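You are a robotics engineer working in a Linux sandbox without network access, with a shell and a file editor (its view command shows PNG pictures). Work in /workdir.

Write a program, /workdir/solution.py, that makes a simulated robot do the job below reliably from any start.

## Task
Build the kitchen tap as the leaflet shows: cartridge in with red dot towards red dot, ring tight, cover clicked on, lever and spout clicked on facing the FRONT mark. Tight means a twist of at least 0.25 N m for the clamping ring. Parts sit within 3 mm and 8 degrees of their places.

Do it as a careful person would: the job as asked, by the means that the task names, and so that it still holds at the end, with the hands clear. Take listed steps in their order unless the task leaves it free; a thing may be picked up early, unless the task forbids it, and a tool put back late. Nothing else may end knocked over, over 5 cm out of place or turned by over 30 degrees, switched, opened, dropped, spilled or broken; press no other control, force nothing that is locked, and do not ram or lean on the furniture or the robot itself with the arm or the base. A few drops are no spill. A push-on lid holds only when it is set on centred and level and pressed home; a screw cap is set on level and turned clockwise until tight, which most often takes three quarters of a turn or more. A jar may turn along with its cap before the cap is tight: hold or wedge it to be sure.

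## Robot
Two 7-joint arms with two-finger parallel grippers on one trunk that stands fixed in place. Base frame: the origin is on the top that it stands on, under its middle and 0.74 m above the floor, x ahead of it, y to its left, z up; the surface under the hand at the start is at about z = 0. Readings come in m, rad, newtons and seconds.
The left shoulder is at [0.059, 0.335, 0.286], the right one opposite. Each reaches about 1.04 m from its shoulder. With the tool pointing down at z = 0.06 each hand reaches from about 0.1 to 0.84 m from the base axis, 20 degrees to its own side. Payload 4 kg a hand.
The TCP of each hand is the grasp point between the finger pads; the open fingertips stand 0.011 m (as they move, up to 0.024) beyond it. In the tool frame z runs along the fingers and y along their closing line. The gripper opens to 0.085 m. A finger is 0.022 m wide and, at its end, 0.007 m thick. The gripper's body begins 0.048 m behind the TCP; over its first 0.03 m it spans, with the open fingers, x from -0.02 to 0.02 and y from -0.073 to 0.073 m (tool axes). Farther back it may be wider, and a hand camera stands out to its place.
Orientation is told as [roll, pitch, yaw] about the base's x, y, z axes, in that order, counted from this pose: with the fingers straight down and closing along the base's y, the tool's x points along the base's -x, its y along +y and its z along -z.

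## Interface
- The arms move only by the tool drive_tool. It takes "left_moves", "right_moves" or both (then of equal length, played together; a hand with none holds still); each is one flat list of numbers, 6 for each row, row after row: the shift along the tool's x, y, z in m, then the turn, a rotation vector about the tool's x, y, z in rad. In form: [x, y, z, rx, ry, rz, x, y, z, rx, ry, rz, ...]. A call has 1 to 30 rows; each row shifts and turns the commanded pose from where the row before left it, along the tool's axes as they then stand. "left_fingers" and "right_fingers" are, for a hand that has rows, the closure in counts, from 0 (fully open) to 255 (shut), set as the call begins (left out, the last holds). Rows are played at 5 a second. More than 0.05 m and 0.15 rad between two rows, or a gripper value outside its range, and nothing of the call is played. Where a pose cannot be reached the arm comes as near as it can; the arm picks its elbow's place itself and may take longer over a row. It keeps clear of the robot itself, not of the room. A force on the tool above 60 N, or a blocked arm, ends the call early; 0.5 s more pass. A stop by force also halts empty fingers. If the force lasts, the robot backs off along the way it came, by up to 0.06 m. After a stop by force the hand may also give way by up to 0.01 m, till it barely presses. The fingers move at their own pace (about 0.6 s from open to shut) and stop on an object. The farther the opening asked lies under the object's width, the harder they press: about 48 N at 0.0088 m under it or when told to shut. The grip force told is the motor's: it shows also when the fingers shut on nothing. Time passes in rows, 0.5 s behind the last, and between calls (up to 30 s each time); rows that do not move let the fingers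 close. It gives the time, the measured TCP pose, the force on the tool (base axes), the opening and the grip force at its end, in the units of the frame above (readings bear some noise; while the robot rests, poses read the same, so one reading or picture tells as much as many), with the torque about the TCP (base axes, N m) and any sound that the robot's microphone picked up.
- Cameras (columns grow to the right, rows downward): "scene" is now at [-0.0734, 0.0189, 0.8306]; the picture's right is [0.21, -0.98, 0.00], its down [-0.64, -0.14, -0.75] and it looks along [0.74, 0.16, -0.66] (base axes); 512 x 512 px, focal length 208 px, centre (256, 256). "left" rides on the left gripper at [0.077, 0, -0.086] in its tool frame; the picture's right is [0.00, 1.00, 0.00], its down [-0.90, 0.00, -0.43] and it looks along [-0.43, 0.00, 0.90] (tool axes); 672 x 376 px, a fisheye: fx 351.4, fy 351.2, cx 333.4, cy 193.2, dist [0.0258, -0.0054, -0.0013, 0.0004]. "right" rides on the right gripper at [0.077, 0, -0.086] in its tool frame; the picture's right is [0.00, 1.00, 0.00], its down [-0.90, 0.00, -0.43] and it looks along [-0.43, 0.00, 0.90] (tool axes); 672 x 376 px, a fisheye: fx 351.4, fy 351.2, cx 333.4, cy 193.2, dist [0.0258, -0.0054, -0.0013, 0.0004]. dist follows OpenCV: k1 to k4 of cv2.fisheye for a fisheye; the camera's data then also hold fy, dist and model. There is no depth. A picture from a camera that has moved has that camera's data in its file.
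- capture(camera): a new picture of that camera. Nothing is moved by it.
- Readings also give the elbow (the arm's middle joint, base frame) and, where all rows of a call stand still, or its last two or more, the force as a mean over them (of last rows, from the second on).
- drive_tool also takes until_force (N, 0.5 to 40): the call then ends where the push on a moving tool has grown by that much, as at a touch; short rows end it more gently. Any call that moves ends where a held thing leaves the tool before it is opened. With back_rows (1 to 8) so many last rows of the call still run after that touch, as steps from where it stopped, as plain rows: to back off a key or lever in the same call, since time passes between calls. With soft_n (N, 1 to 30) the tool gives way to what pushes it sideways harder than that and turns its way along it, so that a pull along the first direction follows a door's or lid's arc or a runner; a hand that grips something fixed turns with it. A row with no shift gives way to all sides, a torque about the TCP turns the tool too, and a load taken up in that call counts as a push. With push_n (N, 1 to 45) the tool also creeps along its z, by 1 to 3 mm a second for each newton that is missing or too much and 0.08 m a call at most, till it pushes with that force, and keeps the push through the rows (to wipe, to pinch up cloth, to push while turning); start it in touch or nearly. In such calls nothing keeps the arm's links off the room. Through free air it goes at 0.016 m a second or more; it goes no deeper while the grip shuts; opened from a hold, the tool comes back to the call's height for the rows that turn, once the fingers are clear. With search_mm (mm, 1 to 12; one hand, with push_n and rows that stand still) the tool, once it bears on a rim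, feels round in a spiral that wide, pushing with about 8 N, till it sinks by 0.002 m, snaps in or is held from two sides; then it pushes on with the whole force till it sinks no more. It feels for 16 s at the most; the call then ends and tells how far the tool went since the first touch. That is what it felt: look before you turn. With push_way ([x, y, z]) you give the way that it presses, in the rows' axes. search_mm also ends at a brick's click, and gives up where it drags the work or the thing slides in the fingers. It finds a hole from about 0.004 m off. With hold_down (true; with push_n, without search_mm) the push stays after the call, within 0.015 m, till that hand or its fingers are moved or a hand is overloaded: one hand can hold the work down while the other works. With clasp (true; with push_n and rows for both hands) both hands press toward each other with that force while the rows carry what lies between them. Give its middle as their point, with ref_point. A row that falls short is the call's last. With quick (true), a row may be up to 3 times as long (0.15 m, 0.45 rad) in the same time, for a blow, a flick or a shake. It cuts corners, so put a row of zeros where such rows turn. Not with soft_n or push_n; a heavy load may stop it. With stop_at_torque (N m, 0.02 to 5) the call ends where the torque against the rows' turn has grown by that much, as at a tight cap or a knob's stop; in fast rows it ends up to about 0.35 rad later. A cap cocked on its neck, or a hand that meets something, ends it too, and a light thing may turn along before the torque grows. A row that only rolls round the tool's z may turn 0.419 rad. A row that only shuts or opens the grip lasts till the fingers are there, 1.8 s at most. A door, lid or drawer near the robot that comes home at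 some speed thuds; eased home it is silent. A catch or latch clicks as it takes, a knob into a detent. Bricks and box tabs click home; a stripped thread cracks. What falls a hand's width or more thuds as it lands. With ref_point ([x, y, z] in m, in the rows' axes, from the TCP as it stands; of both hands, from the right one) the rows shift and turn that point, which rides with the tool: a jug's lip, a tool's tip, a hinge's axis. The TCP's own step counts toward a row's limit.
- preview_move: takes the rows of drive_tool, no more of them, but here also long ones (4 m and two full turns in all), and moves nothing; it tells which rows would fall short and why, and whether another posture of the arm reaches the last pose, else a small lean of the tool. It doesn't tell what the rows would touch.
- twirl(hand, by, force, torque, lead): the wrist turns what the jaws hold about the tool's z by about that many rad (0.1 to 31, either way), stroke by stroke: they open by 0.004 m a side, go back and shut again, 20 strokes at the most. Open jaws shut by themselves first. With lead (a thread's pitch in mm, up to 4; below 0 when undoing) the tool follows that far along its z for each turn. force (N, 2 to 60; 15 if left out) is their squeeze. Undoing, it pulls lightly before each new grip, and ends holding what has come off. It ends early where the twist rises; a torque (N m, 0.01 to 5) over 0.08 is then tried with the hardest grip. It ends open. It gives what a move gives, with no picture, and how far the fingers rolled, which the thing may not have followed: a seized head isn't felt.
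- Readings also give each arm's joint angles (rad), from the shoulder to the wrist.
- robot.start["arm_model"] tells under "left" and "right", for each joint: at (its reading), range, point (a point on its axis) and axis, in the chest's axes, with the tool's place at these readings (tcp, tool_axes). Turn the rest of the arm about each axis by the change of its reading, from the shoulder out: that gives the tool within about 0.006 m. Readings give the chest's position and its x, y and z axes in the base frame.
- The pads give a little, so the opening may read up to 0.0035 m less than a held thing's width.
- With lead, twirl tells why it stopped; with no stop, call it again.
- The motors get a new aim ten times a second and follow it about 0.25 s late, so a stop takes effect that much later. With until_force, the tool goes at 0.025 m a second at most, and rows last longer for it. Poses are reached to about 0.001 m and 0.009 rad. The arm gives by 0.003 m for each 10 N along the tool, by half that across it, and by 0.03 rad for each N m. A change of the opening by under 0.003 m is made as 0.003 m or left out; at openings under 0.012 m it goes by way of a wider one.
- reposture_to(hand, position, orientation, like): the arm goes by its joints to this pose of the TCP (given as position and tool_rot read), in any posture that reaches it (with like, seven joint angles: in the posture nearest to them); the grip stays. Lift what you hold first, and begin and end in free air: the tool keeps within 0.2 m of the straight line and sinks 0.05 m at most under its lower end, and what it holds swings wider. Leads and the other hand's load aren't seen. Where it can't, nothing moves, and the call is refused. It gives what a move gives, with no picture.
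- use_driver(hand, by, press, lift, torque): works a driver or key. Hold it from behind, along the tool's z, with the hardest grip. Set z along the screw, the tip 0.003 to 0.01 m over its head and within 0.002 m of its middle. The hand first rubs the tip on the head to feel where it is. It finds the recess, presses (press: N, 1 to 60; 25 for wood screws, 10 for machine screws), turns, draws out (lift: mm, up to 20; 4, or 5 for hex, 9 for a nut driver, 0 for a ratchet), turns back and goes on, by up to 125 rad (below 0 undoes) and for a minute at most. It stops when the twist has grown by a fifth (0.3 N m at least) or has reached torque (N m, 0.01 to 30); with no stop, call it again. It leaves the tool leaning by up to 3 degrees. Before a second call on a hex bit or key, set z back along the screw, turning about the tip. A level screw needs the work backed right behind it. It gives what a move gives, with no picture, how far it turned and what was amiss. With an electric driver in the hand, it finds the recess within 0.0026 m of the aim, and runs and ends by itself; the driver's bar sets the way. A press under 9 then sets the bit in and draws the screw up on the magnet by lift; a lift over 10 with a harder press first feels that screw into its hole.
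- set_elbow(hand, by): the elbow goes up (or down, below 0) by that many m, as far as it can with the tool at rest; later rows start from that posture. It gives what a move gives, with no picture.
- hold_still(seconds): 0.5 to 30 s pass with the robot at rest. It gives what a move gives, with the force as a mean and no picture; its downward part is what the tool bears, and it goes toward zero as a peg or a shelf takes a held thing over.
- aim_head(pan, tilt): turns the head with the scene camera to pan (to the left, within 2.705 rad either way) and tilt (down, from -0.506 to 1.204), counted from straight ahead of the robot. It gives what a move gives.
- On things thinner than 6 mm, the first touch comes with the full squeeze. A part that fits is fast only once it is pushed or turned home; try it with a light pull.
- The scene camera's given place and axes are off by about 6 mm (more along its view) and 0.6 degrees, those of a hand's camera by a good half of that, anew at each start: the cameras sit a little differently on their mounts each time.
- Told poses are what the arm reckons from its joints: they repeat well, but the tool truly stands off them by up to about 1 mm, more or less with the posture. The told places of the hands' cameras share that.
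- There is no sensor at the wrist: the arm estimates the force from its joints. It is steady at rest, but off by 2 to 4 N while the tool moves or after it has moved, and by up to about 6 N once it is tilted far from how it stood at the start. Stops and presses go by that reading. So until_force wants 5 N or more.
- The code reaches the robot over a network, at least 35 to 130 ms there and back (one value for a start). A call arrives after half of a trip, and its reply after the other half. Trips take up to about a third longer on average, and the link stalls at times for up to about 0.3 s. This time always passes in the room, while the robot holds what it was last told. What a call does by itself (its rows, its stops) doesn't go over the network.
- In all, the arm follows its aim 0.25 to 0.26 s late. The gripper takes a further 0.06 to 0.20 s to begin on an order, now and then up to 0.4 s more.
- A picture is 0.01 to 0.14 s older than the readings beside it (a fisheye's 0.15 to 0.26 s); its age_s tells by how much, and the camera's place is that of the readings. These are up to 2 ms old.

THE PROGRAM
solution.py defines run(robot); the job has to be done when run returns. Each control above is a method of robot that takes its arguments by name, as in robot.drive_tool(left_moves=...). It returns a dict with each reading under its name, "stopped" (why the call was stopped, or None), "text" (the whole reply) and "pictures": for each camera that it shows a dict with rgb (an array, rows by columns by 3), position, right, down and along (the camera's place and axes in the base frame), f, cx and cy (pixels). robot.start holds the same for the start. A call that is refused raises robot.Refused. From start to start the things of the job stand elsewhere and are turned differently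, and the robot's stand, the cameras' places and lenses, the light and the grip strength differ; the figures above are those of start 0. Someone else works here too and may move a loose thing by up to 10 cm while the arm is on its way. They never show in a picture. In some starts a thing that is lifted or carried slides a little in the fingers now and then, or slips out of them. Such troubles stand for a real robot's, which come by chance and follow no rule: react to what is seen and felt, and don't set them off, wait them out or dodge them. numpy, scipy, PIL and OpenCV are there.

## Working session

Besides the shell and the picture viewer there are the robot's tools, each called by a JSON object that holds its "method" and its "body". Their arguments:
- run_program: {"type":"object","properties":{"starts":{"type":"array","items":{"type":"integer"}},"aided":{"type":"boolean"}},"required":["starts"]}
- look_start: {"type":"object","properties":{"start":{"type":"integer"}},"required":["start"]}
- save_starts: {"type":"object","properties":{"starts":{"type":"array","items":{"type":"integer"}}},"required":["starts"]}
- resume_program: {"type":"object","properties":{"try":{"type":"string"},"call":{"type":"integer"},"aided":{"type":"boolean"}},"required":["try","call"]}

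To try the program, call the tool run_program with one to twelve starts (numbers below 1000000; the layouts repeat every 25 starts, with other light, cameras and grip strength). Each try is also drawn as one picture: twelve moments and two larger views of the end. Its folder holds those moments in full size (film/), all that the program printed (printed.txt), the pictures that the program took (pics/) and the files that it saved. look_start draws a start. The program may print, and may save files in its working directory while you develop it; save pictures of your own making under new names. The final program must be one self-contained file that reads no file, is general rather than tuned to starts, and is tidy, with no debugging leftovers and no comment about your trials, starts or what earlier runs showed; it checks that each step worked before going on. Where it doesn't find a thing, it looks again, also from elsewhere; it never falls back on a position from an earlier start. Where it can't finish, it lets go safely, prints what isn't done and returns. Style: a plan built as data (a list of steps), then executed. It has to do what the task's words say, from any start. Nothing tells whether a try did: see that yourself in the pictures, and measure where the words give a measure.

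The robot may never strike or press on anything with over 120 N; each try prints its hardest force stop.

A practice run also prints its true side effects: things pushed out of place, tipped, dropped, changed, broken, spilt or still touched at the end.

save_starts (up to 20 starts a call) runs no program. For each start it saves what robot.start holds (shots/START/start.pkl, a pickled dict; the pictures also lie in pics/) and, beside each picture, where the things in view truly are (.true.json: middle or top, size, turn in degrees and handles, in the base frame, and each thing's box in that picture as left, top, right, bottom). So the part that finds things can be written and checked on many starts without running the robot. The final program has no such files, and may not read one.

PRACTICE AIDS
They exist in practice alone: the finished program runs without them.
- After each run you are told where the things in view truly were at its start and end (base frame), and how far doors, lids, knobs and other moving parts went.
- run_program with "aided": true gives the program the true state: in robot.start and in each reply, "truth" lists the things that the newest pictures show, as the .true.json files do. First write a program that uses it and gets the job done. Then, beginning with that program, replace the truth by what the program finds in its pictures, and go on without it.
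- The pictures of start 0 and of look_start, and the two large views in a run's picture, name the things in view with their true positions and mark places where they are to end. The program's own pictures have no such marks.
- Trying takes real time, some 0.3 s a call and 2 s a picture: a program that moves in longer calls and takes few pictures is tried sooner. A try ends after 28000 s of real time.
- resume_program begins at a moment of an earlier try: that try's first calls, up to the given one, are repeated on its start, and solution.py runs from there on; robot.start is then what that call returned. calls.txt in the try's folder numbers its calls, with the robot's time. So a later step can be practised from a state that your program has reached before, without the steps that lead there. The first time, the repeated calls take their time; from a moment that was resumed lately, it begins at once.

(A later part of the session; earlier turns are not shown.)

```bash
cd /workdir && cat dev/src/70_fitter.py dev/src/80_plan.py
```

```text
# ---------------------------------------------------------------------------- handling

GUARD = 12          # N: a touch that ends an approach
HOVER = 0.06        # above a seat, a part is clear of the tap
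SNUG = 18           # N: a push that gets a snug part going
FIRM = 23           # N: a push that shows a part to be at its stop
TIGHT = 0.4         # N m
STROKE = 2.8        # a turn that stays in the middle of the wrist's range
MOST_LEAN = 64 * DEG
PRESSES = (12, 20, 27, 33, 39, 45, 45)


@dataclass
class Hold:
    """A grip that the hand has room for, with its opening and the poses on its way."""
    grip: Grip
    gap: float
    poses: list
    cost: float
    up: np.ndarray


def standoff(part, grip):
    """How far the tool has to draw back from a grip to be clear of the part."""
    behind = carry(inverse(grip.tool), part.shape.skin(0.004))[:, 2].min()
    return max(0.05, finger_reach(grip.width) - behind + 0.022)


def laid(part, up, spot, yaw):
    """The pose of a part that lies on a spot with one of its own directions up."""
    body = part.shape.at(turn(Z, yaw) @ resting(up))
    return shift(spot - (*body.middle[:2], body.creases(8)[:, 2].min())) @ body.pose


def least_fall(part, grip, up):
    """How far above a floor a part has to be let go for the hand to stay clear of that floor."""
    tool = laid(part, up, np.zeros(3), 0) @ grip.tool
    return max(0, 2 * MM - carry(tool, finger_points(grip.width + 0.012, 0.03))[:, 2].min(),
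               8 * MM - carry(tool, WRIST.skin(0.012))[:, 2].min())


class Fitter(Lookout):
    """Takes parts, turns them over, sets them in and makes them fast."""

    def __init__(self, robot):
        super().__init__(robot)
        self.lost_at = {}
        self.poor_rests = []    # poses from which a part could not be fitted at once

    # ---- planning

    def hold_at(self, hand, part, pose, grip, cost=0, up=Z):
        """How a hand gets to a grip on a part that has a pose, or None."""
        tool, obstacles = pose @ grip.tool, self.surroundings(hand, part)
        if is_among(tool, hand.dead_ends):
            return None
        way = [tool @ shift(0, 0, -back) for back in np.linspace(standoff(part, grip), 0, 6)]
        lifted = [shift(0, 0, height) @ tool for height in np.linspace(0, HOVER, 5)]
        poses = [way[0], tool, lifted[-1]]
        if has_room(lifted, [grip.width], obstacles) and hand.postures(poses, obstacles):
            for spare in (0.024, 0.010):
                if has_room(way, [grip.width + spare], obstacles + [part.shape.at(pose)]):
                    return Hold(grip, grip.width + spare, poses, cost + 4 * (spare < 0.02), up)
        return None

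    def holds(self, hand, part, pose, grips, ups=(Z,)):
        """Holds by which a part can be taken from a pose and brought to stand with an up."""
        rated = []
        for grip in grips:
            tool, pointing = pose @ grip.tool, grip.tool[:3, 2]
            up = min(ups, key=pointing.dot)
            leans = np.arccos(np.clip([-tool[2, 2], -up @ pointing], -1, 1))
            askew = np.abs([tool[2, 1], up @ grip.tool[:3, 1]])
            is_turned = up @ pose[2, :3] < 0.9
            if leans.max() < MOST_LEAN and (askew < (0.65, 0.15 if is_turned else 0.5)).all():
                rated.append((grip.cost + 4 * leans @ leans + 10 * askew.sum(), grip, up))
        for cost, grip, up in sorted(rated, key=lambda each: each[0]):
            if least_fall(part, grip, up) < 8 * MM:
                hold = self.hold_at(hand, part, pose, grip, cost, up)
                if hold:
                    yield hold

    def seatings(self, hand, part, grip):
        """Each swivel that a part can enter with, and the tool's poses above and at the seat."""
        obstacles = self.surroundings(hand, part)
        for swivel in sorted(np.arange(-part.swivel, part.swivel + DEG, 30 * DEG), key=abs):
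            poses = [self.bench.seat(part) @ turn(Z, swivel) @ shift(0, 0, height) @ grip.tool
                     for height in (HOVER, part.loose)]
            if has_room(poses, [grip.width], obstacles) and hand.postures(poses, obstacles):
                yield swivel, poses

    def fitting_holds(self, hand, part, pose):
        """Holds by which a part can be taken from a pose straight to its seat."""
        return (hold for hold in itertools.islice(self.holds(hand, part, pose, part.grips), 12)
                if any(self.seatings(hand, part, hold.grip)))

    def leads_on(self, part, pose, stands):
        """Whether a hand can take a part from a pose to its seat or to one of the stands."""
        return any(any(self.fitting_holds(hand, part, pose))
                   or any(any(self.holds(hand, part, pose, part.handles, ups)) for ups in stands)
                   for hand in self.hands_for(pose[:3, 3]))

    def rests(self, hand, part, grip, up, near):
        """Poses on free spots in which a hand can let go of a part with a direction up."""
        others, fall = self.bench.obstacles(part), least_fall(part, grip, up)
        for spot, yaw in itertools.product(self.bench.free_spots(part, near)[:10], around(8)):
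            pose = laid(part, up, spot + fall * Z, yaw)
            if (clearance(part.shape.at(pose).skin(0.006) + 0.006 * Z, others) > 0.005
                    and self.hold_at(hand, part, pose, grip)):
                yield pose

    def stroke(self, hand, part, way, distance):
        """The poses for pushing a part some way with shut fingers (above, start, end), or None."""
        body, obstacles = self.bench.body(part), self.surroundings(hand, part)
        fingers = finger_points(0, 0.005)
        foot = np.r_[body.middle[:2], body.skin(0.004)[:, 2].min() + 4 * MM]
        for lean, side, roll in grid((0, 30 * DEG, 50 * DEG), around(4), (0, np.pi)):
            axes = turn(Z, bearing(way) + side) @ turn(Y, -lean) @ TOOL_DOWN @ turn(Z, roll)
            points = carry(axes, fingers)
            tips = points[points[:, 2] < points[:, 2].min() + MM].mean(0)
            starts = [shift(foot - tips - way * gap) @ axes for gap in np.arange(0.02, 0.11, 0.004)]
            start = starts[np.argmax(clearance(along_poses(starts, fingers), [body]) > 4 * MM)]
            above, end = start @ shift(0, 0, -HOVER), shift(way * (distance + 4 * MM)) @ start
            if (has_room(between(start, above, 6), [0], obstacles + [body])
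                    and has_room(between(start, end, 12), [0], obstacles)
                    and hand.postures([above, start, end], obstacles)):
                return [above, start, end]
        return None

    def shoves(self, hand, part):
        """Strokes that push a part to where it can be taken; short ones first."""
        body, obstacles = self.bench.body(part), self.surroundings(hand, part)
        skin = body.skin(0.004)
        flanks = skin[skin[:, 2] > skin[:, 2].min() + 5 * MM]
        ways = sorted(level_ways(16), key=(body.middle - self.bench.body(slab).middle).dot)
        for distance, way in itertools.product((0.04, 0.07, 0.11), ways):
            slides = [shift(way * gone) for gone in (0, *spread(0.005, distance, 0.01))]
            rooms = clearance(along_poses(slides, flanks), obstacles)
            if (rooms.min() >= min(rooms[0] - MM, 0)
                    and self.leads_on(part, shift(way * distance) @ body.pose, part.stands)):
                stroke = self.stroke(hand, part, way, distance)
                if stroke:
                    yield stroke

    # ---- taking and letting go

    def take(self, hand, part, holds):
        """Closes a hand on a part by the easiest of the holds. Tells whether it got to one."""
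        bench = self.bench
        self.use(hand)
        hand.fingers(min(hold.gap for hold in holds))
        choice = hand.reach([(hold.cost, hold.poses) for hold in holds], self.obstacles())
        if choice is None:
            hand.dead_ends += [hold.poses[1] for hold in holds]
            return False
        grip = holds[choice].grip
        if holds[choice].gap > hand.gap + 5 * MM:
            hand.fingers(holds[choice].gap)
        sight = bench.sight([self.look()], part)
        body = sight.fit(bench.body(part), CLOSE_GIVE)
        if sight.edge_support(body) < LIKELY:
            raise Setback(f"the {part.name} is no longer where it was")
        bench.places[part] = body.pose
        if hand.slide(body.pose @ grip.tool, until_force=GUARD):
            hand.dead_ends.append(body.pose @ grip.tool)
            raise Setback(f"the hand met something on its way to the {part.name}")
        hand.line_up(body.pose @ grip.tool)
        hand.fingers(0)
        if not -4 * MM < hand.gap - grip.width < 2.5 * MM:
            raise Setback(f"the fingers missed the {part.name}")
        hand.load = Load(part, inverse(grip.tool), grip.width, body.pose)
        self.note_hold(bench.sight([self.look()], part).fit(hand.held, GRIP_GIVE, hand.pads))
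        return True

    def note_hold(self, body):
        self.hand.load.hold = inverse(self.hand.pose) @ body.pose

    def lift(self):
        del self.bench.places[self.hand.load.part]
        self.hand.rise(HOVER)

    def release(self, spare=0.012):
        hand = self.hand
        load, hand.load = hand.load, None
        self.bench.places[load.part] = hand.pose @ load.hold
        hand.fingers(load.width + spare)

    def let_go(self):
        """Opens the fingers, widely if there is room, and draws back."""
        hand, load = self.hand, self.hand.load
        if load:
            back = shift(0, 0, -standoff(load.part, load.grip))
            way = [hand.pose, *between(hand.pose, hand.pose @ back, 5)]
            is_roomy = has_room(way, [load.width + 0.024], self.bench.obstacles(load.part))
            self.release(0.024 if is_roomy else 0.012)
            hand.slide(hand.pose @ back)

    def check_hold(self, view):
        """Follows a part that has slid up or down in the fingers. Tells whether it has stayed."""
        hand = self.hand
        sight, expected = self.bench.sight([view], hand.load.part), hand.held
        steady = sight.fit(expected, GRIP_GIVE, hand.pads)
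        slid = sight.best_fit([expected.at(shift(0, 0, rise * MM) @ expected.pose)
                               for rise in (-10, -7, -4, 4, 7, 10)], SLIDE_GIVE, hand.pads)
        body = slid if sight.edge_support(slid) > 1.15 * sight.edge_support(steady) else steady
        self.note_hold(body)
        moved = np.linalg.norm(body.middle - expected.middle)
        return sight.edge_support(body) > PLAIN and moved < MM

    def remeasure_hold(self, view):
        """Finds out anew how the part sits, with a second picture from the side if there is one."""
        hand, bench, beside = self.hand, self.bench, self.side_view()
        sight, body, pads = bench.sight([view], hand.load.part), hand.held, hand.pads
        if beside:
            stone = self.slab_in(beside)
            if stone:
                beside.told = bench.places[slab] @ stone.back @ beside.told
            sight = bench.sight([view, beside], hand.load.part)
        moves = [pads @ shift(across * MM, 0, along * MM) @ turn(Y, angle * DEG) @ inverse(pads)
                 for across, along, angle in grid((-3, 3), (-4, 0, 4), range(-35, 36, 5))]
        seeds = [body] + [body.at(move @ body.pose) for move in moves]
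        moved = sight.best_fit(seeds, PIVOT_GIVE, pads)
        if beside or sight.edge_support(moved) > 1.15 * sight.edge_support(body):
            body = moved
        if sight.edge_support(body) < (SURE + LIKELY) / 2:
            raise Setback(f"it is not clear how the {hand.load.part.name} sits in the hand")
        self.note_hold(body)

    def set_down(self, poses):
        """Lets go of the held part in the first of the poses that the hand gets to."""
        hand, load = self.hand, self.hand.load
        for pose in poses:
            path = [shift(0, 0, height) @ pose @ load.grip.tool for height in (HOVER, 0)]
            if hand.travel(path, self.obstacles(load.part)):
                self.check_hold(self.look())
                hand.line_up(shift(0, 0, HOVER - 0.02) @ pose @ load.grip.tool)
                hand.slide(shift(0, 0, -MM) @ pose @ load.grip.tool, 0.004, until_force=GUARD)
                return self.let_go()
            hand.dead_ends.append(path[1])
        raise Unreachable(f"there is no place to set the {load.part.name} down")

    def fetch(self, part):
        """Lifts a part by a grip that it can be fitted with. Tells whether there is one."""
        pose = self.bench.places[part]
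        for hand in self.hands_for(pose[:3, 3]):
            holds = list(self.fitting_holds(hand, part, pose))
            if holds and self.take(hand, part, holds):
                self.lift()
                return True
        return False

    def turn_over(self, part):
        """Sets a part down as ready for fitting as one move gets it. Tells whether it could."""
        pose = self.bench.places[part]
        self.poor_rests.append(pose)
        hands = self.hands_for(pose[:3, 3])
        for (rank, ups), hand in itertools.product(enumerate(part.stands), hands):
            for hold in itertools.islice(self.holds(hand, part, pose, part.handles, ups), 6):
                settled = shift(0, 0, -least_fall(part, hold.grip, hold.up) - 1.5 * MM)
                rests = (rest for rest in self.rests(hand, part, hold.grip, hold.up, pose[:3, 3])
                         if not is_among(rest, self.poor_rests)
                         and self.leads_on(part, settled @ rest, part.stands[:rank]))
                first = next(rests, None)
                if first is not None and self.take(hand, part, [hold]):
                    self.lift()
                    self.set_down(itertools.chain([first], rests))
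                    return True
        return False

    def shove(self, part):
        """Pushes a part out of a cramped place."""
        for hand in self.hands_for(self.bench.body(part).middle):
            for above, start, end in itertools.islice(self.shoves(hand, part), 4):
                self.use(hand)
                hand.fingers(0)
                if hand.travel([above, start, end], self.obstacles()):
                    if not hand.slide(start, until_force=GUARD):
                        hand.slide(end, until_force=GUARD)
                        moved = (hand.pose - start)[:2, 3]
                        self.bench.places[part] = shift(moved, 0) @ self.bench.places[part]
                    hand.slide(hand.pose @ shift(0, 0, -HOVER))
                    return
        raise Unreachable(f"the {part.name} lies where it can't be taken")

    # ---- fitting

    def over_seat(self, height):
        """The tool's pose that has the held part in line with its seat, at a height above it."""
        load = self.hand.load
        seat = self.bench.seat(load.part) @ turn(Z, load.swivel)
        return seat @ shift(0, 0, height) @ load.grip.tool

    def held_height(self):
        return self.bench.offset(self.hand.load.part, self.hand.held.pose)[1]

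    def slab_in(self, view):
        """The slab as a picture shows it past the held part, or None."""
        hand, bench = self.hand, self.bench
        sight = bench.sight([view], slab, hand.load.part, more=[hand.held])
        body = sight.fit(bench.body(slab), SLAB_GIVE, bench.seat(hand.load.part))
        return body if sight.edge_support(body) > LIKELY else None

    def aim(self, in_doubt=False):
        """Measures the held part and the slab anew, in one picture."""
        hand, part, view = self.hand, self.hand.load.part, self.look()
        unchanged = self.check_hold(view)
        stone = self.slab_in(view)
        if not stone:
            raise Setback("the slab is no longer where it was")
        self.bench.places[slab] = stone.pose
        if in_doubt or not unchanged:
            self.remeasure_hold(view)
            poses = [self.over_seat(part.entry + above) for above in (4 * MM, -4 * MM)]
            if not hand.postures(poses, self.obstacles(part)):
                raise Setback(f"the {part.name} has turned too far in the fingers")

    def insert(self, part):
        """Carries the held part to the tap and enters it."""
        hand, load, bench = self.hand, self.hand.load, self.bench
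        seatings = list(self.seatings(hand, part, load.grip))
        options = [(0 if part.is_round else 8 * abs(swivel), poses) for swivel, poses in seatings]
        choice = hand.reach(options, self.obstacles(part))
        if choice is None:
            hand.dead_ends.append(load.origin @ load.grip.tool)
            raise Unreachable(f"the hand finds no way to the tap with the {part.name}")
        load.swivel = seatings[choice][0]
        for attempt in range(4):
            self.aim(in_doubt=attempt > 0)
            hand.line_up(self.over_seat(max(self.held_height(), part.entry + 4 * MM)))
            hand.slide(self.over_seat(part.entry + 4 * MM), until_force=GUARD)
            self.aim()
            hand.line_up(self.over_seat(part.entry + 2.5 * MM))
            hand.slide(self.over_seat(part.loose), 0.002, until_force=GUARD)
            if part.snug:
                hand.bear_down(SNUG, seconds=2, soft_n=3)
                hand.ease_off()
            hand.settle()
            if not bench.has_entered(part, hand.held.pose):
                hand.bear_down(10, search_mm=3)
            hand.bear_down(2)
            view = self.look()
            if not self.check_hold(view) and bench.has_entered(part, hand.held.pose):
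                self.remeasure_hold(view)
            if bench.has_entered(part, hand.held.pose):
                return
            hand.rise(max(0.01, part.entry + 8 * MM - self.held_height()))
        raise Setback(f"the {part.name} does not enter")

    def press(self, part):
        """Pushes harder and harder till the part clicks or, if it has no click, is firmly down."""
        hand = self.hand
        for force in PRESSES:
            is_down = hand.load and hand.push > FIRM and self.held_height() < MM
            if self.link.latched if part.clicks else is_down:
                break
            hand.bear_down(force, seconds=1.4, soft_n=3)
        hand.ease_off()

    def regrip(self, part):
        """Makes sure that a hand holds a part that has entered, firmly and from above."""
        if self.hand.load and (part.firm_grips or tilt(self.hand.pose @ TOOL_DOWN) > 25 * DEG):
            self.let_go()
            self.find(part)
        if self.hand.load:
            return
        seat, pose = self.bench.seat(part), self.bench.places[part]
        if not self.bench.has_entered(part, pose):
            raise Setback(f"the {part.name} has come out again")
        swivel = heading(inverse(seat) @ pose) if part.is_round else 0
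        grips = part.firm_grips or part.grips
        for hand in self.hands_for(pose[:3, 3]):
            holds = list(itertools.islice(self.holds(hand, part, pose, grips), 12))
            for hold in holds:
                hold.poses[2:] = between(hold.poses[1], seat @ turn(Z, swivel) @ hold.grip.tool, 2)
            obstacles = self.surroundings(hand, part)
            holds = [hold for hold in holds if hand.postures(hold.poses, obstacles)]
            if holds and self.take(hand, part, holds):
                hand.load.swivel = swivel
                hand.slide(self.over_seat(self.held_height()))
                return
        raise Unreachable(f"no hand gets at the {part.name} on the tap")

    def push_home(self, part):
        """Pushes a part home in the grip that holds it."""
        self.regrip(part)
        self.press(part)
        self.let_go()

    def press_home(self, part, gap):
        """Presses a part home with the fingertips on its top."""
        hand, bench = self.hand, self.bench
        self.let_go()
        hand.fingers(gap)
        top = bench.body(part).skin(0.004)[:, 2].max() + finger_reach(gap)
        options = [(0, [shift(bench.seat(part)[:2, 3], top + above) @ turn(Z, yaw) @ TOOL_DOWN
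                        for above in (0.035, 0.002)])
                   for yaw in heading(hand.pose @ TOOL_DOWN) + around(4)]
        choice = hand.reach(options, self.obstacles())
        if choice is None:
            raise Unreachable(f"the hand finds no way onto the {part.name}")
        hand.slide(options[choice][1][1], until_force=GUARD)
        self.press(part)
        hand.rise(0.04)

    def screw_tight(self, part):
        """Turns a part down its thread till the twist is well above what counts as tight."""
        self.regrip(part)
        hand, bench = self.hand, self.bench
        hand.bear_down(6, soft_n=3)
        hand.bear_down(1)
        self.release()
        grips = [bench.seat(part) @ turn(Z, angle) @ shift(0, 0, 3.5 * MM) @ part.grips[0].tool
                 for angle in around(180)]
        for _ in range(16):
            hand.roll_to(-STROKE / 2 * hand.arm.roll_sign)
            hand.line_up(min(grips, key=lambda pose: apart(pose, hand.pose)[1]))
            stopped = hand.do("twirl", hand=hand.side, by=STROKE, force=25, torque=TIGHT, lead=1.5)
            if stopped:
                break
        if "torque asked for" not in str(stopped):
            raise Setback(f"the {part.name} is not tight yet ({stopped})")
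        bench.places[part] = bench.seat(part)
        hand.rise(0.05)

    def inspect(self, part):
        """Makes sure that a part is at its place, and fast."""
        self.find(part)
        pose = self.bench.places[part]
        aside, height, *angles = self.bench.offset(part, pose)
        if not self.bench.has_entered(part, pose) or height > 2.7 * MM or max(angles) > 5.5 * DEG:
            raise Setback(f"the {part.name} is {np.hypot(aside, height) / MM:.1f} mm and "
                          f"{max(angles) / DEG:.0f} degrees off its place")
        if part.clicks and not self.link.latched:
            raise Setback(f"the {part.name} has not clicked")

    def recover(self, setback):
        """Leaves the hand empty and in free air."""
        hand = self.hand
        if isinstance(setback, Slip):
            self.bench.places.pop(setback.part, None)
            self.lost_at[setback.part] = setback.body.middle
        if hand is None:
            return
        if hand.load:
            self.put_away()
        if clearance(carry(hand.pose, hand.hull()), self.obstacles()) < 0.02:
            hand.fingers(hand.gap + 0.012)
            hand.slide(hand.pose @ shift(0, 0, -0.06))

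    def put_away(self):
        """Puts the held part back where it came from, or else on a free spot."""
        hand, load, bench = self.hand, self.hand.load, self.bench
        hand.bear_down(1, seconds=0.4)
        if load.part in bench.places or bench.has_entered(load.part, hand.held.pose):
            return self.let_go()
        if clearance(hand.held.skin(0.006), bench.obstacles()) < 0.02:
            hand.rise(0.04)
        back = [] if bench.has_entered(load.part, load.origin) else [load.origin]
        self.set_down(itertools.chain(back, self.rests(
            hand, load.part, load.grip, hand.held.pose[2, :3], hand.held.middle)))


# ---------------------------------------------------------------------------- the plan

@dataclass
class Step:
    goal: str
    part: Part
    fasten: Callable
    options: dict = field(default_factory=dict)


PLAN = [
    Step("cartridge in, red dot towards red dot", cartridge, Fitter.push_home),
    Step("clamping ring tight", ring, Fitter.screw_tight),
    Step("cover clicked on", cover, Fitter.press_home, {"gap": 0.031}),
    Step("lever clicked on, facing FRONT", lever, Fitter.press_home, {"gap": 0}),
    Step("spout clicked in, facing FRONT", spout, Fitter.push_home),
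]
ATTEMPTS = 20


def perform(fitter, step):
    """Takes a part from wherever it is to being fast in its place."""
    part, bench = step.part, fitter.bench
    for _ in range(7):
        fitter.find(part, fitter.lost_at.pop(part, None))
        if bench.has_entered(part, bench.places[part], fully=True):
            break
        fitter.link.latched = False
        if fitter.fetch(part):
            fitter.insert(part)
            break
        if not fitter.turn_over(part):
            fitter.shove(part)
    else:
        raise Setback(f"the {part.name} will not stand upright")
    step.fasten(fitter, part, **step.options)
    fitter.inspect(part)
    bench.fitted.append(part)


def persist(fitter, action, *arguments):
    """Tries an action till it works. Tells whether it did."""
    trouble = None
    for _ in range(ATTEMPTS):
        try:
            if trouble:
                fitter.recover(trouble)
            action(fitter, *arguments)
            return True
        except Setback as setback:
            print(f"Setback: {setback}")
            if isinstance(setback, Missing) and isinstance(trouble, Missing):
                break
            trouble = setback
    return False


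def withdraw(fitter):
    fitter.recover(None)
    fitter.park()
    for fitter.hand in fitter.hands:
        fitter.park()


def run(robot):
    fitter = Fitter(robot)
    left_to_do = list(PLAN)
    if persist(fitter, Fitter.take_stock):
        while left_to_do and persist(fitter, perform, left_to_do[0]):
            print(f"Done: {left_to_do.pop(0).goal}")
    persist(fitter, withdraw)
    for step in left_to_do:
        print(f"NOT done: {step.goal}")
```

{"method": "run_program", "body": {"starts": [400,401,402,403,404,405,406,407,408,409,410,411]}}

```text
start 400: the program ran to its end; ended at 1063 s after 517 calls; force stops 0; side effects: none; picture: runs/045_start400/film.png
truly, at the start (base frame, m): tap slab middle [0.54, 0.008, 0.047], turned 6.0 degrees; tap cartridge middle [0.568, -0.271, 0.052], turned 80.0 degrees; clamping ring middle [0.586, -0.174, 0.016], turned -144.0 degrees; tap cover middle [0.477, -0.212, 0.018], turned 80.0 degrees; tap lever middle [0.496, 0.161, 0.011], turned 26.0 degrees; tap spout middle [0.505, 0.335, 0.08], turned 90.0 degrees; spout parts board middle [0.51, 0.29, 0.018], turned 90.0 degrees; tap leaflet middle [0.249, -0.058, 0.133], turned 88.0 degrees; valve parts board middle [0.521, -0.22, 0.009], turned 80.0 degrees
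truly, at the end (base frame, m): tap slab middle [0.54, 0.008, 0.047], turned 6.0 degrees; tap cover middle [0.59, 0.034, 0.095], turned 81.0 degrees; tap lever middle [0.594, -0.005, 0.121], turned 6.0 degrees; tap spout middle [0.497, -0.038, 0.116], turned 6.0 degrees
Done: cartridge in, red dot towards red dot
Done: clamping ring tight
Done: cover clicked on
Done: lever clicked on, facing FRONT
Done: spout clicked in, facing FRONT

start 401: the program ran to its end; ended at 1366 s after 659 calls; force stops 0; side effects: none; picture: runs/045_start401/film.png
truly, at the start (base frame, m): tap slab middle [0.462, 0.017, 0.047], turned -58.0 degrees; tap cartridge middle [0.277, -0.245, 0.052], turned 41.0 degrees; clamping ring middle [0.34, -0.19, 0.016], turned 41.0 degrees; tap cover middle [0.237, -0.162, 0.018], turned -54.0 degrees; tap lever middle [0.582, 0.171, 0.029], turned 42.0 degrees; tap spout middle [0.656, 0.223, 0.08], turned 42.0 degrees; tap leaflet middle [0.339, 0.255, 0.133], turned 43.0 degrees; spout parts board middle [0.626, 0.189, 0.018], turned 42.0 degrees; valve parts board middle [0.272, -0.176, 0.009], turned 41.0 degrees
truly, at the end (base frame, m): tap slab middle [0.462, 0.017, 0.047], turned -58.0 degrees; tap cartridge middle [0.506, -0.017, 0.087], turned -58.0 degrees; tap cover middle [0.506, -0.017, 0.095], turned 2.0 degrees; tap lever middle [0.474, -0.037, 0.121], turned -58.0 degrees; tap spout middle [0.401, 0.036, 0.116], turned -59.0 degrees; tap leaflet middle [0.339, 0.255, 0.133], turned 43.0 degrees
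Done: cartridge in, red dot towards red dot
Done: clamping ring tight
Setback: the cover slipped out of the fingers
Done: cover clicked on
Done: lever clicked on, facing FRONT
Done: spout clicked in, facing FRONT

start 402: the program ran to its end; ended at 991 s after 511 calls; force stops 0; side effects: none; picture: runs/045_start402/film.png
truly, at the start (base frame, m): tap slab middle [0.492, -0.009, 0.047], turned 36.0 degrees; tap cartridge middle [0.277, -0.248, 0.052], turned 41.0 degrees; clamping ring middle [0.34, -0.193, 0.016], turned 41.0 degrees; tap cover middle [0.254, -0.143, 0.018], turned 61.0 degrees; tap lever middle [0.615, 0.189, 0.029], turned 50.0 degrees; tap spout middle [0.681, 0.251, 0.08], turned 50.0 degrees; tap leaflet middle [0.315, 0.225, 0.133], turned 44.0 degrees; valve parts board middle [0.272, -0.179, 0.009], turned 41.0 degrees; spout parts board middle [0.656, 0.213, 0.018], turned 50.0 degrees
truly, at the end (base frame, m): tap slab middle [0.492, -0.009, 0.047], turned 36.0 degrees; tap cover middle [0.522, 0.037, 0.095], turned 9.0 degrees; tap lever middle [0.545, 0.006, 0.121], turned 36.0 degrees; tap spout middle [0.478, -0.072, 0.116], turned 36.0 degrees; tap leaflet middle [0.315, 0.225, 0.133], turned 44.0 degrees
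Done: cartridge in, red dot towards red dot
Done: clamping ring tight
Done: cover clicked on
Done: lever clicked on, facing FRONT
Done: spout clicked in, facing FRONT

start 403: the program ran to its end; ended at 1180 s after 562 calls; force stops 0; side effects: none; picture: runs/045_start403/film.png
truly, at the start (base frame, m): tap slab middle [0.468, 0.001, 0.047], turned 43.0 degrees; tap cartridge middle [0.315, -0.215, 0.052], turned 45.0 degrees; clamping ring middle [0.374, -0.155, 0.016], turned 45.0 degrees; tap cover middle [0.274, -0.114, 0.018], turned 45.0 degrees; tap lever middle [0.583, 0.178, 0.015], turned -52.0 degrees; tap spout middle [0.67, 0.244, 0.08], turned 56.0 degrees; tap leaflet middle [0.34, 0.277, 0.133], turned 41.0 degrees; spout parts board middle [0.649, 0.204, 0.018], turned 56.0 degrees; valve parts board middle [0.306, -0.146, 0.009], turned 45.0 degrees
truly, at the end (base frame, m): tap slab middle [0.468, 0.001, 0.047], turned 43.0 degrees; tap cover middle [0.493, 0.051, 0.095], turned 25.0 degrees; tap lever middle [0.519, 0.023, 0.121], turned 43.0 degrees; tap spout middle [0.462, -0.063, 0.116], turned 43.0 degrees; tap leaflet middle [0.34, 0.277, 0.133], turned 41.0 degrees
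Done: cartridge in, red dot towards red dot
Done: clamping ring tight
Done: cover clicked on
Setback: the lever slipped out of the fingers
Done: lever clicked on, facing FRONT
Done: spout clicked in, facing FRONT

start 404: the program ran to its end; ended at 1398 s after 674 calls; force stops 0; side effects: none; picture: runs/045_start404/film.png
truly, at the start (base frame, m): tap slab middle [0.5, -0.008, 0.047], turned 64.0 degrees; tap cartridge middle [0.285, -0.215, 0.052], turned -58.0 degrees; clamping ring middle [0.355, -0.171, 0.016], turned -137.0 degrees; tap cover middle [0.256, -0.125, 0.018], turned 33.0 degrees; tap lever middle [0.593, 0.178, 0.029], turned 45.0 degrees; tap spout middle [0.665, 0.233, 0.08], turned 45.0 degrees; tap leaflet middle [0.272, 0.192, 0.133], turned 45.0 degrees; valve parts board middle [0.28, -0.163, 0.009], turned 33.0 degrees; spout parts board middle [0.636, 0.198, 0.018], turned 45.0 degrees
truly, at the end (base frame, m): tap slab middle [0.501, -0.008, 0.047], turned 64.0 degrees; tap cover middle [0.505, 0.047, 0.095], turned 8.0 degrees; tap lever middle [0.54, 0.031, 0.121], turned 64.0 degrees; tap spout middle [0.517, -0.07, 0.116], turned 64.0 degrees
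Setback: the cartridge slipped out of the fingers
Setback: the cartridge slipped out of the fingers
Done: cartridge in, red dot towards red dot
Done: clamping ring tight
Done: cover clicked on
Done: lever clicked on, facing FRONT
Done: spout clicked in, facing FRONT

start 405: the program ran to its end; ended at 1039 s after 511 calls; force stops 0; side effects: none; picture: runs/045_start405/film.png
truly, at the start (base frame, m): tap slab middle [0.469, 0.031, 0.047], turned -50.0 degrees; tap cartridge middle [0.285, -0.221, 0.052], turned 42.0 degrees; clamping ring middle [0.347, -0.165, 0.016], turned 42.0 degrees; tap cover middle [0.269, -0.126, 0.018], turned -14.0 degrees; tap lever middle [0.617, 0.186, 0.029], turned 52.0 degrees; tap spout middle [0.682, 0.25, 0.08], turned 52.0 degrees; tap leaflet middle [0.314, 0.246, 0.133], turned 46.0 degrees; valve parts board middle [0.279, -0.152, 0.009], turned 42.0 degrees; spout parts board middle [0.658, 0.212, 0.018], turned 52.0 degrees
truly, at the end (base frame, m): tap slab middle [0.469, 0.031, 0.047], turned -50.0 degrees; tap cover middle [0.518, 0.004, 0.095], turned -34.0 degrees; tap lever middle [0.488, -0.02, 0.121], turned -50.0 degrees; tap spout middle [0.406, 0.041, 0.116], turned -50.0 degrees; tap leaflet middle [0.314, 0.246, 0.133], turned 46.0 degrees
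Done: cartridge in, red dot towards red dot
Done: clamping ring tight
Done: cover clicked on
Done: lever clicked on, facing FRONT
Done: spout clicked in, facing FRONT

start 406: the program ran to its end; ended at 1179 s after 558 calls; force stops 0; side effects: none; picture: runs/045_start406/film.png
truly, at the start (base frame, m): tap slab middle [0.441, 0.07, 0.047], turned 133.0 degrees; tap cartridge middle [0.224, -0.129, 0.035], turned -4.0 degrees; clamping ring middle [0.29, -0.131, 0.016], turned -164.0 degrees; tap cover middle [0.213, -0.09, 0.018], turned 47.0 degrees; tap lever middle [0.581, 0.231, 0.029], turned 52.0 degrees; tap spout middle [0.646, 0.295, 0.08], turned 52.0 degrees; tap leaflet middle [0.287, 0.284, 0.133], turned 45.0 degrees; spout parts board middle [0.622, 0.257, 0.018], turned 52.0 degrees; valve parts board middle [0.246, -0.123, 0.009], turned 47.0 degrees
truly, at the end (base frame, m): tap slab middle [0.441, 0.07, 0.047], turned 133.0 degrees; tap cover middle [0.391, 0.095, 0.095], turned 29.0 degrees; tap lever middle [0.42, 0.121, 0.121], turned 132.0 degrees; tap spout middle [0.504, 0.065, 0.116], turned 134.0 degrees; tap leaflet middle [0.287, 0.284, 0.133], turned 45.0 degrees
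Done: cartridge in, red dot towards red dot
Done: clamping ring tight
Done: cover clicked on
Done: lever clicked on, facing FRONT
Done: spout clicked in, facing FRONT

start 407: the program ran to its end; ended at 1138 s after 556 calls; force stops 0; side effects: none; picture: runs/045_start407/film.png
truly, at the start (base frame, m): tap slab middle [0.419, 0.071, 0.047], turned -133.0 degrees; tap cartridge middle [0.268, -0.178, 0.052], turned 47.0 degrees; clamping ring middle [0.325, -0.117, 0.016], turned 47.0 degrees; tap cover middle [0.223, -0.08, 0.018], turned 47.0 degrees; tap lever middle [0.558, 0.193, 0.015], turned 64.0 degrees; tap spout middle [0.629, 0.269, 0.08], turned 45.0 degrees; tap leaflet middle [0.27, 0.272, 0.133], turned 40.0 degrees; spout parts board middle [0.601, 0.233, 0.018], turned 45.0 degrees; valve parts board middle [0.256, -0.11, 0.009], turned 47.0 degrees
truly, at the end (base frame, m): tap slab middle [0.419, 0.071, 0.047], turned -133.0 degrees; tap cover middle [0.398, 0.019, 0.095], turned 3.0 degrees; tap lever middle [0.369, 0.045, 0.121], turned -132.0 degrees; tap spout middle [0.419, 0.134, 0.116], turned -131.0 degrees; tap leaflet middle [0.27, 0.272, 0.133], turned 40.0 degrees
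Done: cartridge in, red dot towards red dot
Done: clamping ring tight
Done: cover clicked on
Done: lever clicked on, facing FRONT
Done: spout clicked in, facing FRONT

start 408: the program ran to its end; ended at 1112 s after 535 calls; force stops 0; side effects: none; picture: runs/045_start408/film.png
truly, at the start (base frame, m): tap slab middle [0.453, 0.046, 0.047], turned 60.0 degrees; tap cartridge middle [0.276, -0.252, 0.052], turned 35.0 degrees; clamping ring middle [0.345, -0.203, 0.016], turned 35.0 degrees; tap cover middle [0.253, -0.146, 0.018], turned 35.0 degrees; tap lever middle [0.557, 0.192, 0.015], turned -137.0 degrees; tap spout middle [0.665, 0.233, 0.08], turned 45.0 degrees; tap leaflet middle [0.344, 0.282, 0.133], turned 52.0 degrees; valve parts board middle [0.279, -0.183, 0.009], turned 35.0 degrees; spout parts board middle [0.636, 0.198, 0.018], turned 45.0 degrees
truly, at the end (base frame, m): tap slab middle [0.453, 0.046, 0.047], turned 60.0 degrees; tap cover middle [0.462, 0.101, 0.095], turned 10.0 degrees; tap lever middle [0.496, 0.083, 0.121], turned 61.0 degrees; tap spout middle [0.465, -0.017, 0.116], turned 59.0 degrees; tap leaflet middle [0.344, 0.282, 0.133], turned 52.0 degrees
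Done: cartridge in, red dot towards red dot
Done: clamping ring tight
Done: cover clicked on
Done: lever clicked on, facing FRONT
Done: spout clicked in, facing FRONT

start 409: the program ran to its end; ended at 1298 s after 607 calls; force stops 0; side effects: none; picture: runs/045_start409/film.png
truly, at the start (base frame, m): tap slab middle [0.523, -0.01, 0.047], turned 132.0 degrees; tap cartridge middle [0.292, -0.234, 0.052], turned 52.0 degrees; clamping ring middle [0.345, -0.168, 0.016], turned 52.0 degrees; tap cover middle [0.251, -0.129, 0.018], turned -47.0 degrees; tap lever middle [0.624, 0.208, 0.029], turned 40.0 degrees; tap spout middle [0.7, 0.258, 0.08], turned 40.0 degrees; tap leaflet middle [0.299, 0.237, 0.133], turned 46.0 degrees; valve parts board middle [0.275, -0.167, 0.009], turned 52.0 degrees; spout parts board middle [0.669, 0.225, 0.018], turned 40.0 degrees
truly, at the end (base frame, m): tap slab middle [0.523, -0.009, 0.047], turned 132.0 degrees; tap cover middle [0.474, 0.016, 0.095], turned -66.0 degrees; tap lever middle [0.503, 0.041, 0.121], turned 132.0 degrees; tap spout middle [0.587, -0.017, 0.116], turned 132.0 degrees; tap leaflet middle [0.299, 0.237, 0.133], turned 46.0 degrees
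Done: cartridge in, red dot towards red dot
Done: clamping ring tight
Done: cover clicked on
Done: lever clicked on, facing FRONT
Setback: the spout slipped out of the fingers
Done: spout clicked in, facing FRONT

start 410: the program ran to its end; ended at 1070 s after 521 calls; force stops 0; side effects: none; picture: runs/045_start410/film.png
truly, at the start (base frame, m): tap slab middle [0.421, 0.0, 0.047], turned 43.0 degrees; tap cartridge middle [0.228, -0.206, 0.052], turned 38.0 degrees; clamping ring middle [0.293, -0.165, 0.016], turned -62.0 degrees; tap cover middle [0.199, -0.102, 0.018], turned 38.0 degrees; tap lever middle [0.478, 0.199, 0.015], turned -178.0 degrees; tap spout middle [0.594, 0.233, 0.08], turned 45.0 degrees; tap leaflet middle [0.2, 0.198, 0.133], turned 47.0 degrees; spout parts board middle [0.566, 0.198, 0.018], turned 45.0 degrees; valve parts board middle [0.226, -0.137, 0.009], turned 38.0 degrees
truly, at the end (base frame, m): tap slab middle [0.421, 0.0, 0.047], turned 43.0 degrees; tap cover middle [0.445, 0.05, 0.095], turned -8.0 degrees; tap lever middle [0.472, 0.022, 0.121], turned 42.0 degrees; tap spout middle [0.414, -0.063, 0.116], turned 43.0 degrees
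Done: cartridge in, red dot towards red dot
Done: clamping ring tight
Done: cover clicked on
Done: lever clicked on, facing FRONT
Done: spout clicked in, facing FRONT

start 411: the program ran to its end; ended at 1016 s after 511 calls; force stops 0; side effects: none; picture: runs/045_start411/film.png
truly, at the start (base frame, m): tap slab middle [0.521, -0.018, 0.047], turned -50.0 degrees; tap cartridge middle [0.269, -0.243, 0.052], turned 42.0 degrees; clamping ring middle [0.331, -0.214, 0.016], turned 128.0 degrees; tap cover middle [0.233, -0.141, 0.018], turned 42.0 degrees; tap lever middle [0.61, 0.188, 0.029], turned 51.0 degrees; tap spout middle [0.676, 0.25, 0.08], turned 51.0 degrees; tap leaflet middle [0.304, 0.226, 0.133], turned 47.0 degrees; valve parts board middle [0.263, -0.174, 0.009], turned 42.0 degrees; spout parts board middle [0.651, 0.212, 0.018], turned 51.0 degrees
truly, at the end (base frame, m): tap slab middle [0.521, -0.018, 0.047], turned -50.0 degrees; tap cover middle [0.57, -0.045, 0.095], turned -8.0 degrees; tap lever middle [0.54, -0.07, 0.121], turned -50.0 degrees; tap spout middle [0.459, -0.01, 0.116], turned -49.0 degrees; tap leaflet middle [0.304, 0.226, 0.133], turned 47.0 degrees
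Done: cartridge in, red dot towards red dot
Done: clamping ring tight
Done: cover clicked on
Done: lever clicked on, facing FRONT
Done: spout clicked in, facing FRONT
```

```bash
cd /workdir && for f in tmp/b_*; do echo "$f OK=$(grep -c ' OK ' $f) FAIL=$(grep -c FAIL $f) lines=$(wc -l < $f)"; done; cat tmp/dryall_b.log; ls runs/045_start409 runs/045_start409/film; cat dev/stats.py; md5sum solution.py; cat dev/src/*.py | md5sum
```

```text
tmp/b_cartridge_0.txt OK=13 FAIL=0 lines=26
tmp/b_cartridge_1.txt OK=12 FAIL=0 lines=24
tmp/b_cover_0.txt OK=13 FAIL=0 lines=26
tmp/b_cover_1.txt OK=12 FAIL=0 lines=24
tmp/b_lever_0.txt OK=13 FAIL=0 lines=26
tmp/b_lever_1.txt OK=12 FAIL=0 lines=24
tmp/b_ring_0.txt OK=13 FAIL=0 lines=26
tmp/b_ring_1.txt OK=12 FAIL=0 lines=24
tmp/b_spout_0.txt OK=13 FAIL=0 lines=26
tmp/b_spout_1.txt OK=12 FAIL=0 lines=24
runs/045_start409:
calls.txt
film
film.png
pics
printed.txt
solution.py

runs/045_start409/film:
00_0s.png
01_39s.png
02_65s.png
03_125s.png
04_225s.png
05_317s.png
06_408s.png
07_565s.png
08_781s.png
09_1022s.png
10_1134s.png
11_1298s.png
import re,glob,sys
for f in sorted(sum([glob.glob(f'/workdir/runs/{p}*/log.txt') for p in sys.argv[1:]],[])):
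    part='';ev=[];snap=[];last=None;lines=open(f).read().splitlines()
    for i,l in enumerate(lines):
        m=re.search(r'took (\w+)',l)
        if m: part=m.group(1)[:3]; ev.append(part)
        m=re.search(r'\] (hold|remeasured) \[(.*?)\]',l)
        if m:
            v=[float(x) for x in m.group(2).split()]
            if max(map(abs,v[:3]))>1.2 or abs(v[4])>1.5: ev[-1]+=f'({m.group(1)[0]} x{v[0]} z{v[2]} r{v[4]})'
        if 'slipped' in l: ev[-1]+='(DROP)'
        elif 'SETBACK' in l and ev and not ev[-1].endswith('!'): ev[-1]+='!'
        if 'search_mm' in l: ev[-1]+='s'
        if 'snap' in l: snap.append(part+re.search(r'bear (\d+)',lines[i+1]).group(1) if 'bear' in lines[i+1] else part+'?')
    print(f.split('/')[-2],' '.join(ev),'| snaps',*snap)
ef44262e90d605bf40c99748cabc33fd  solution.py
ef44262e90d605bf40c99748cabc33fd  -
```

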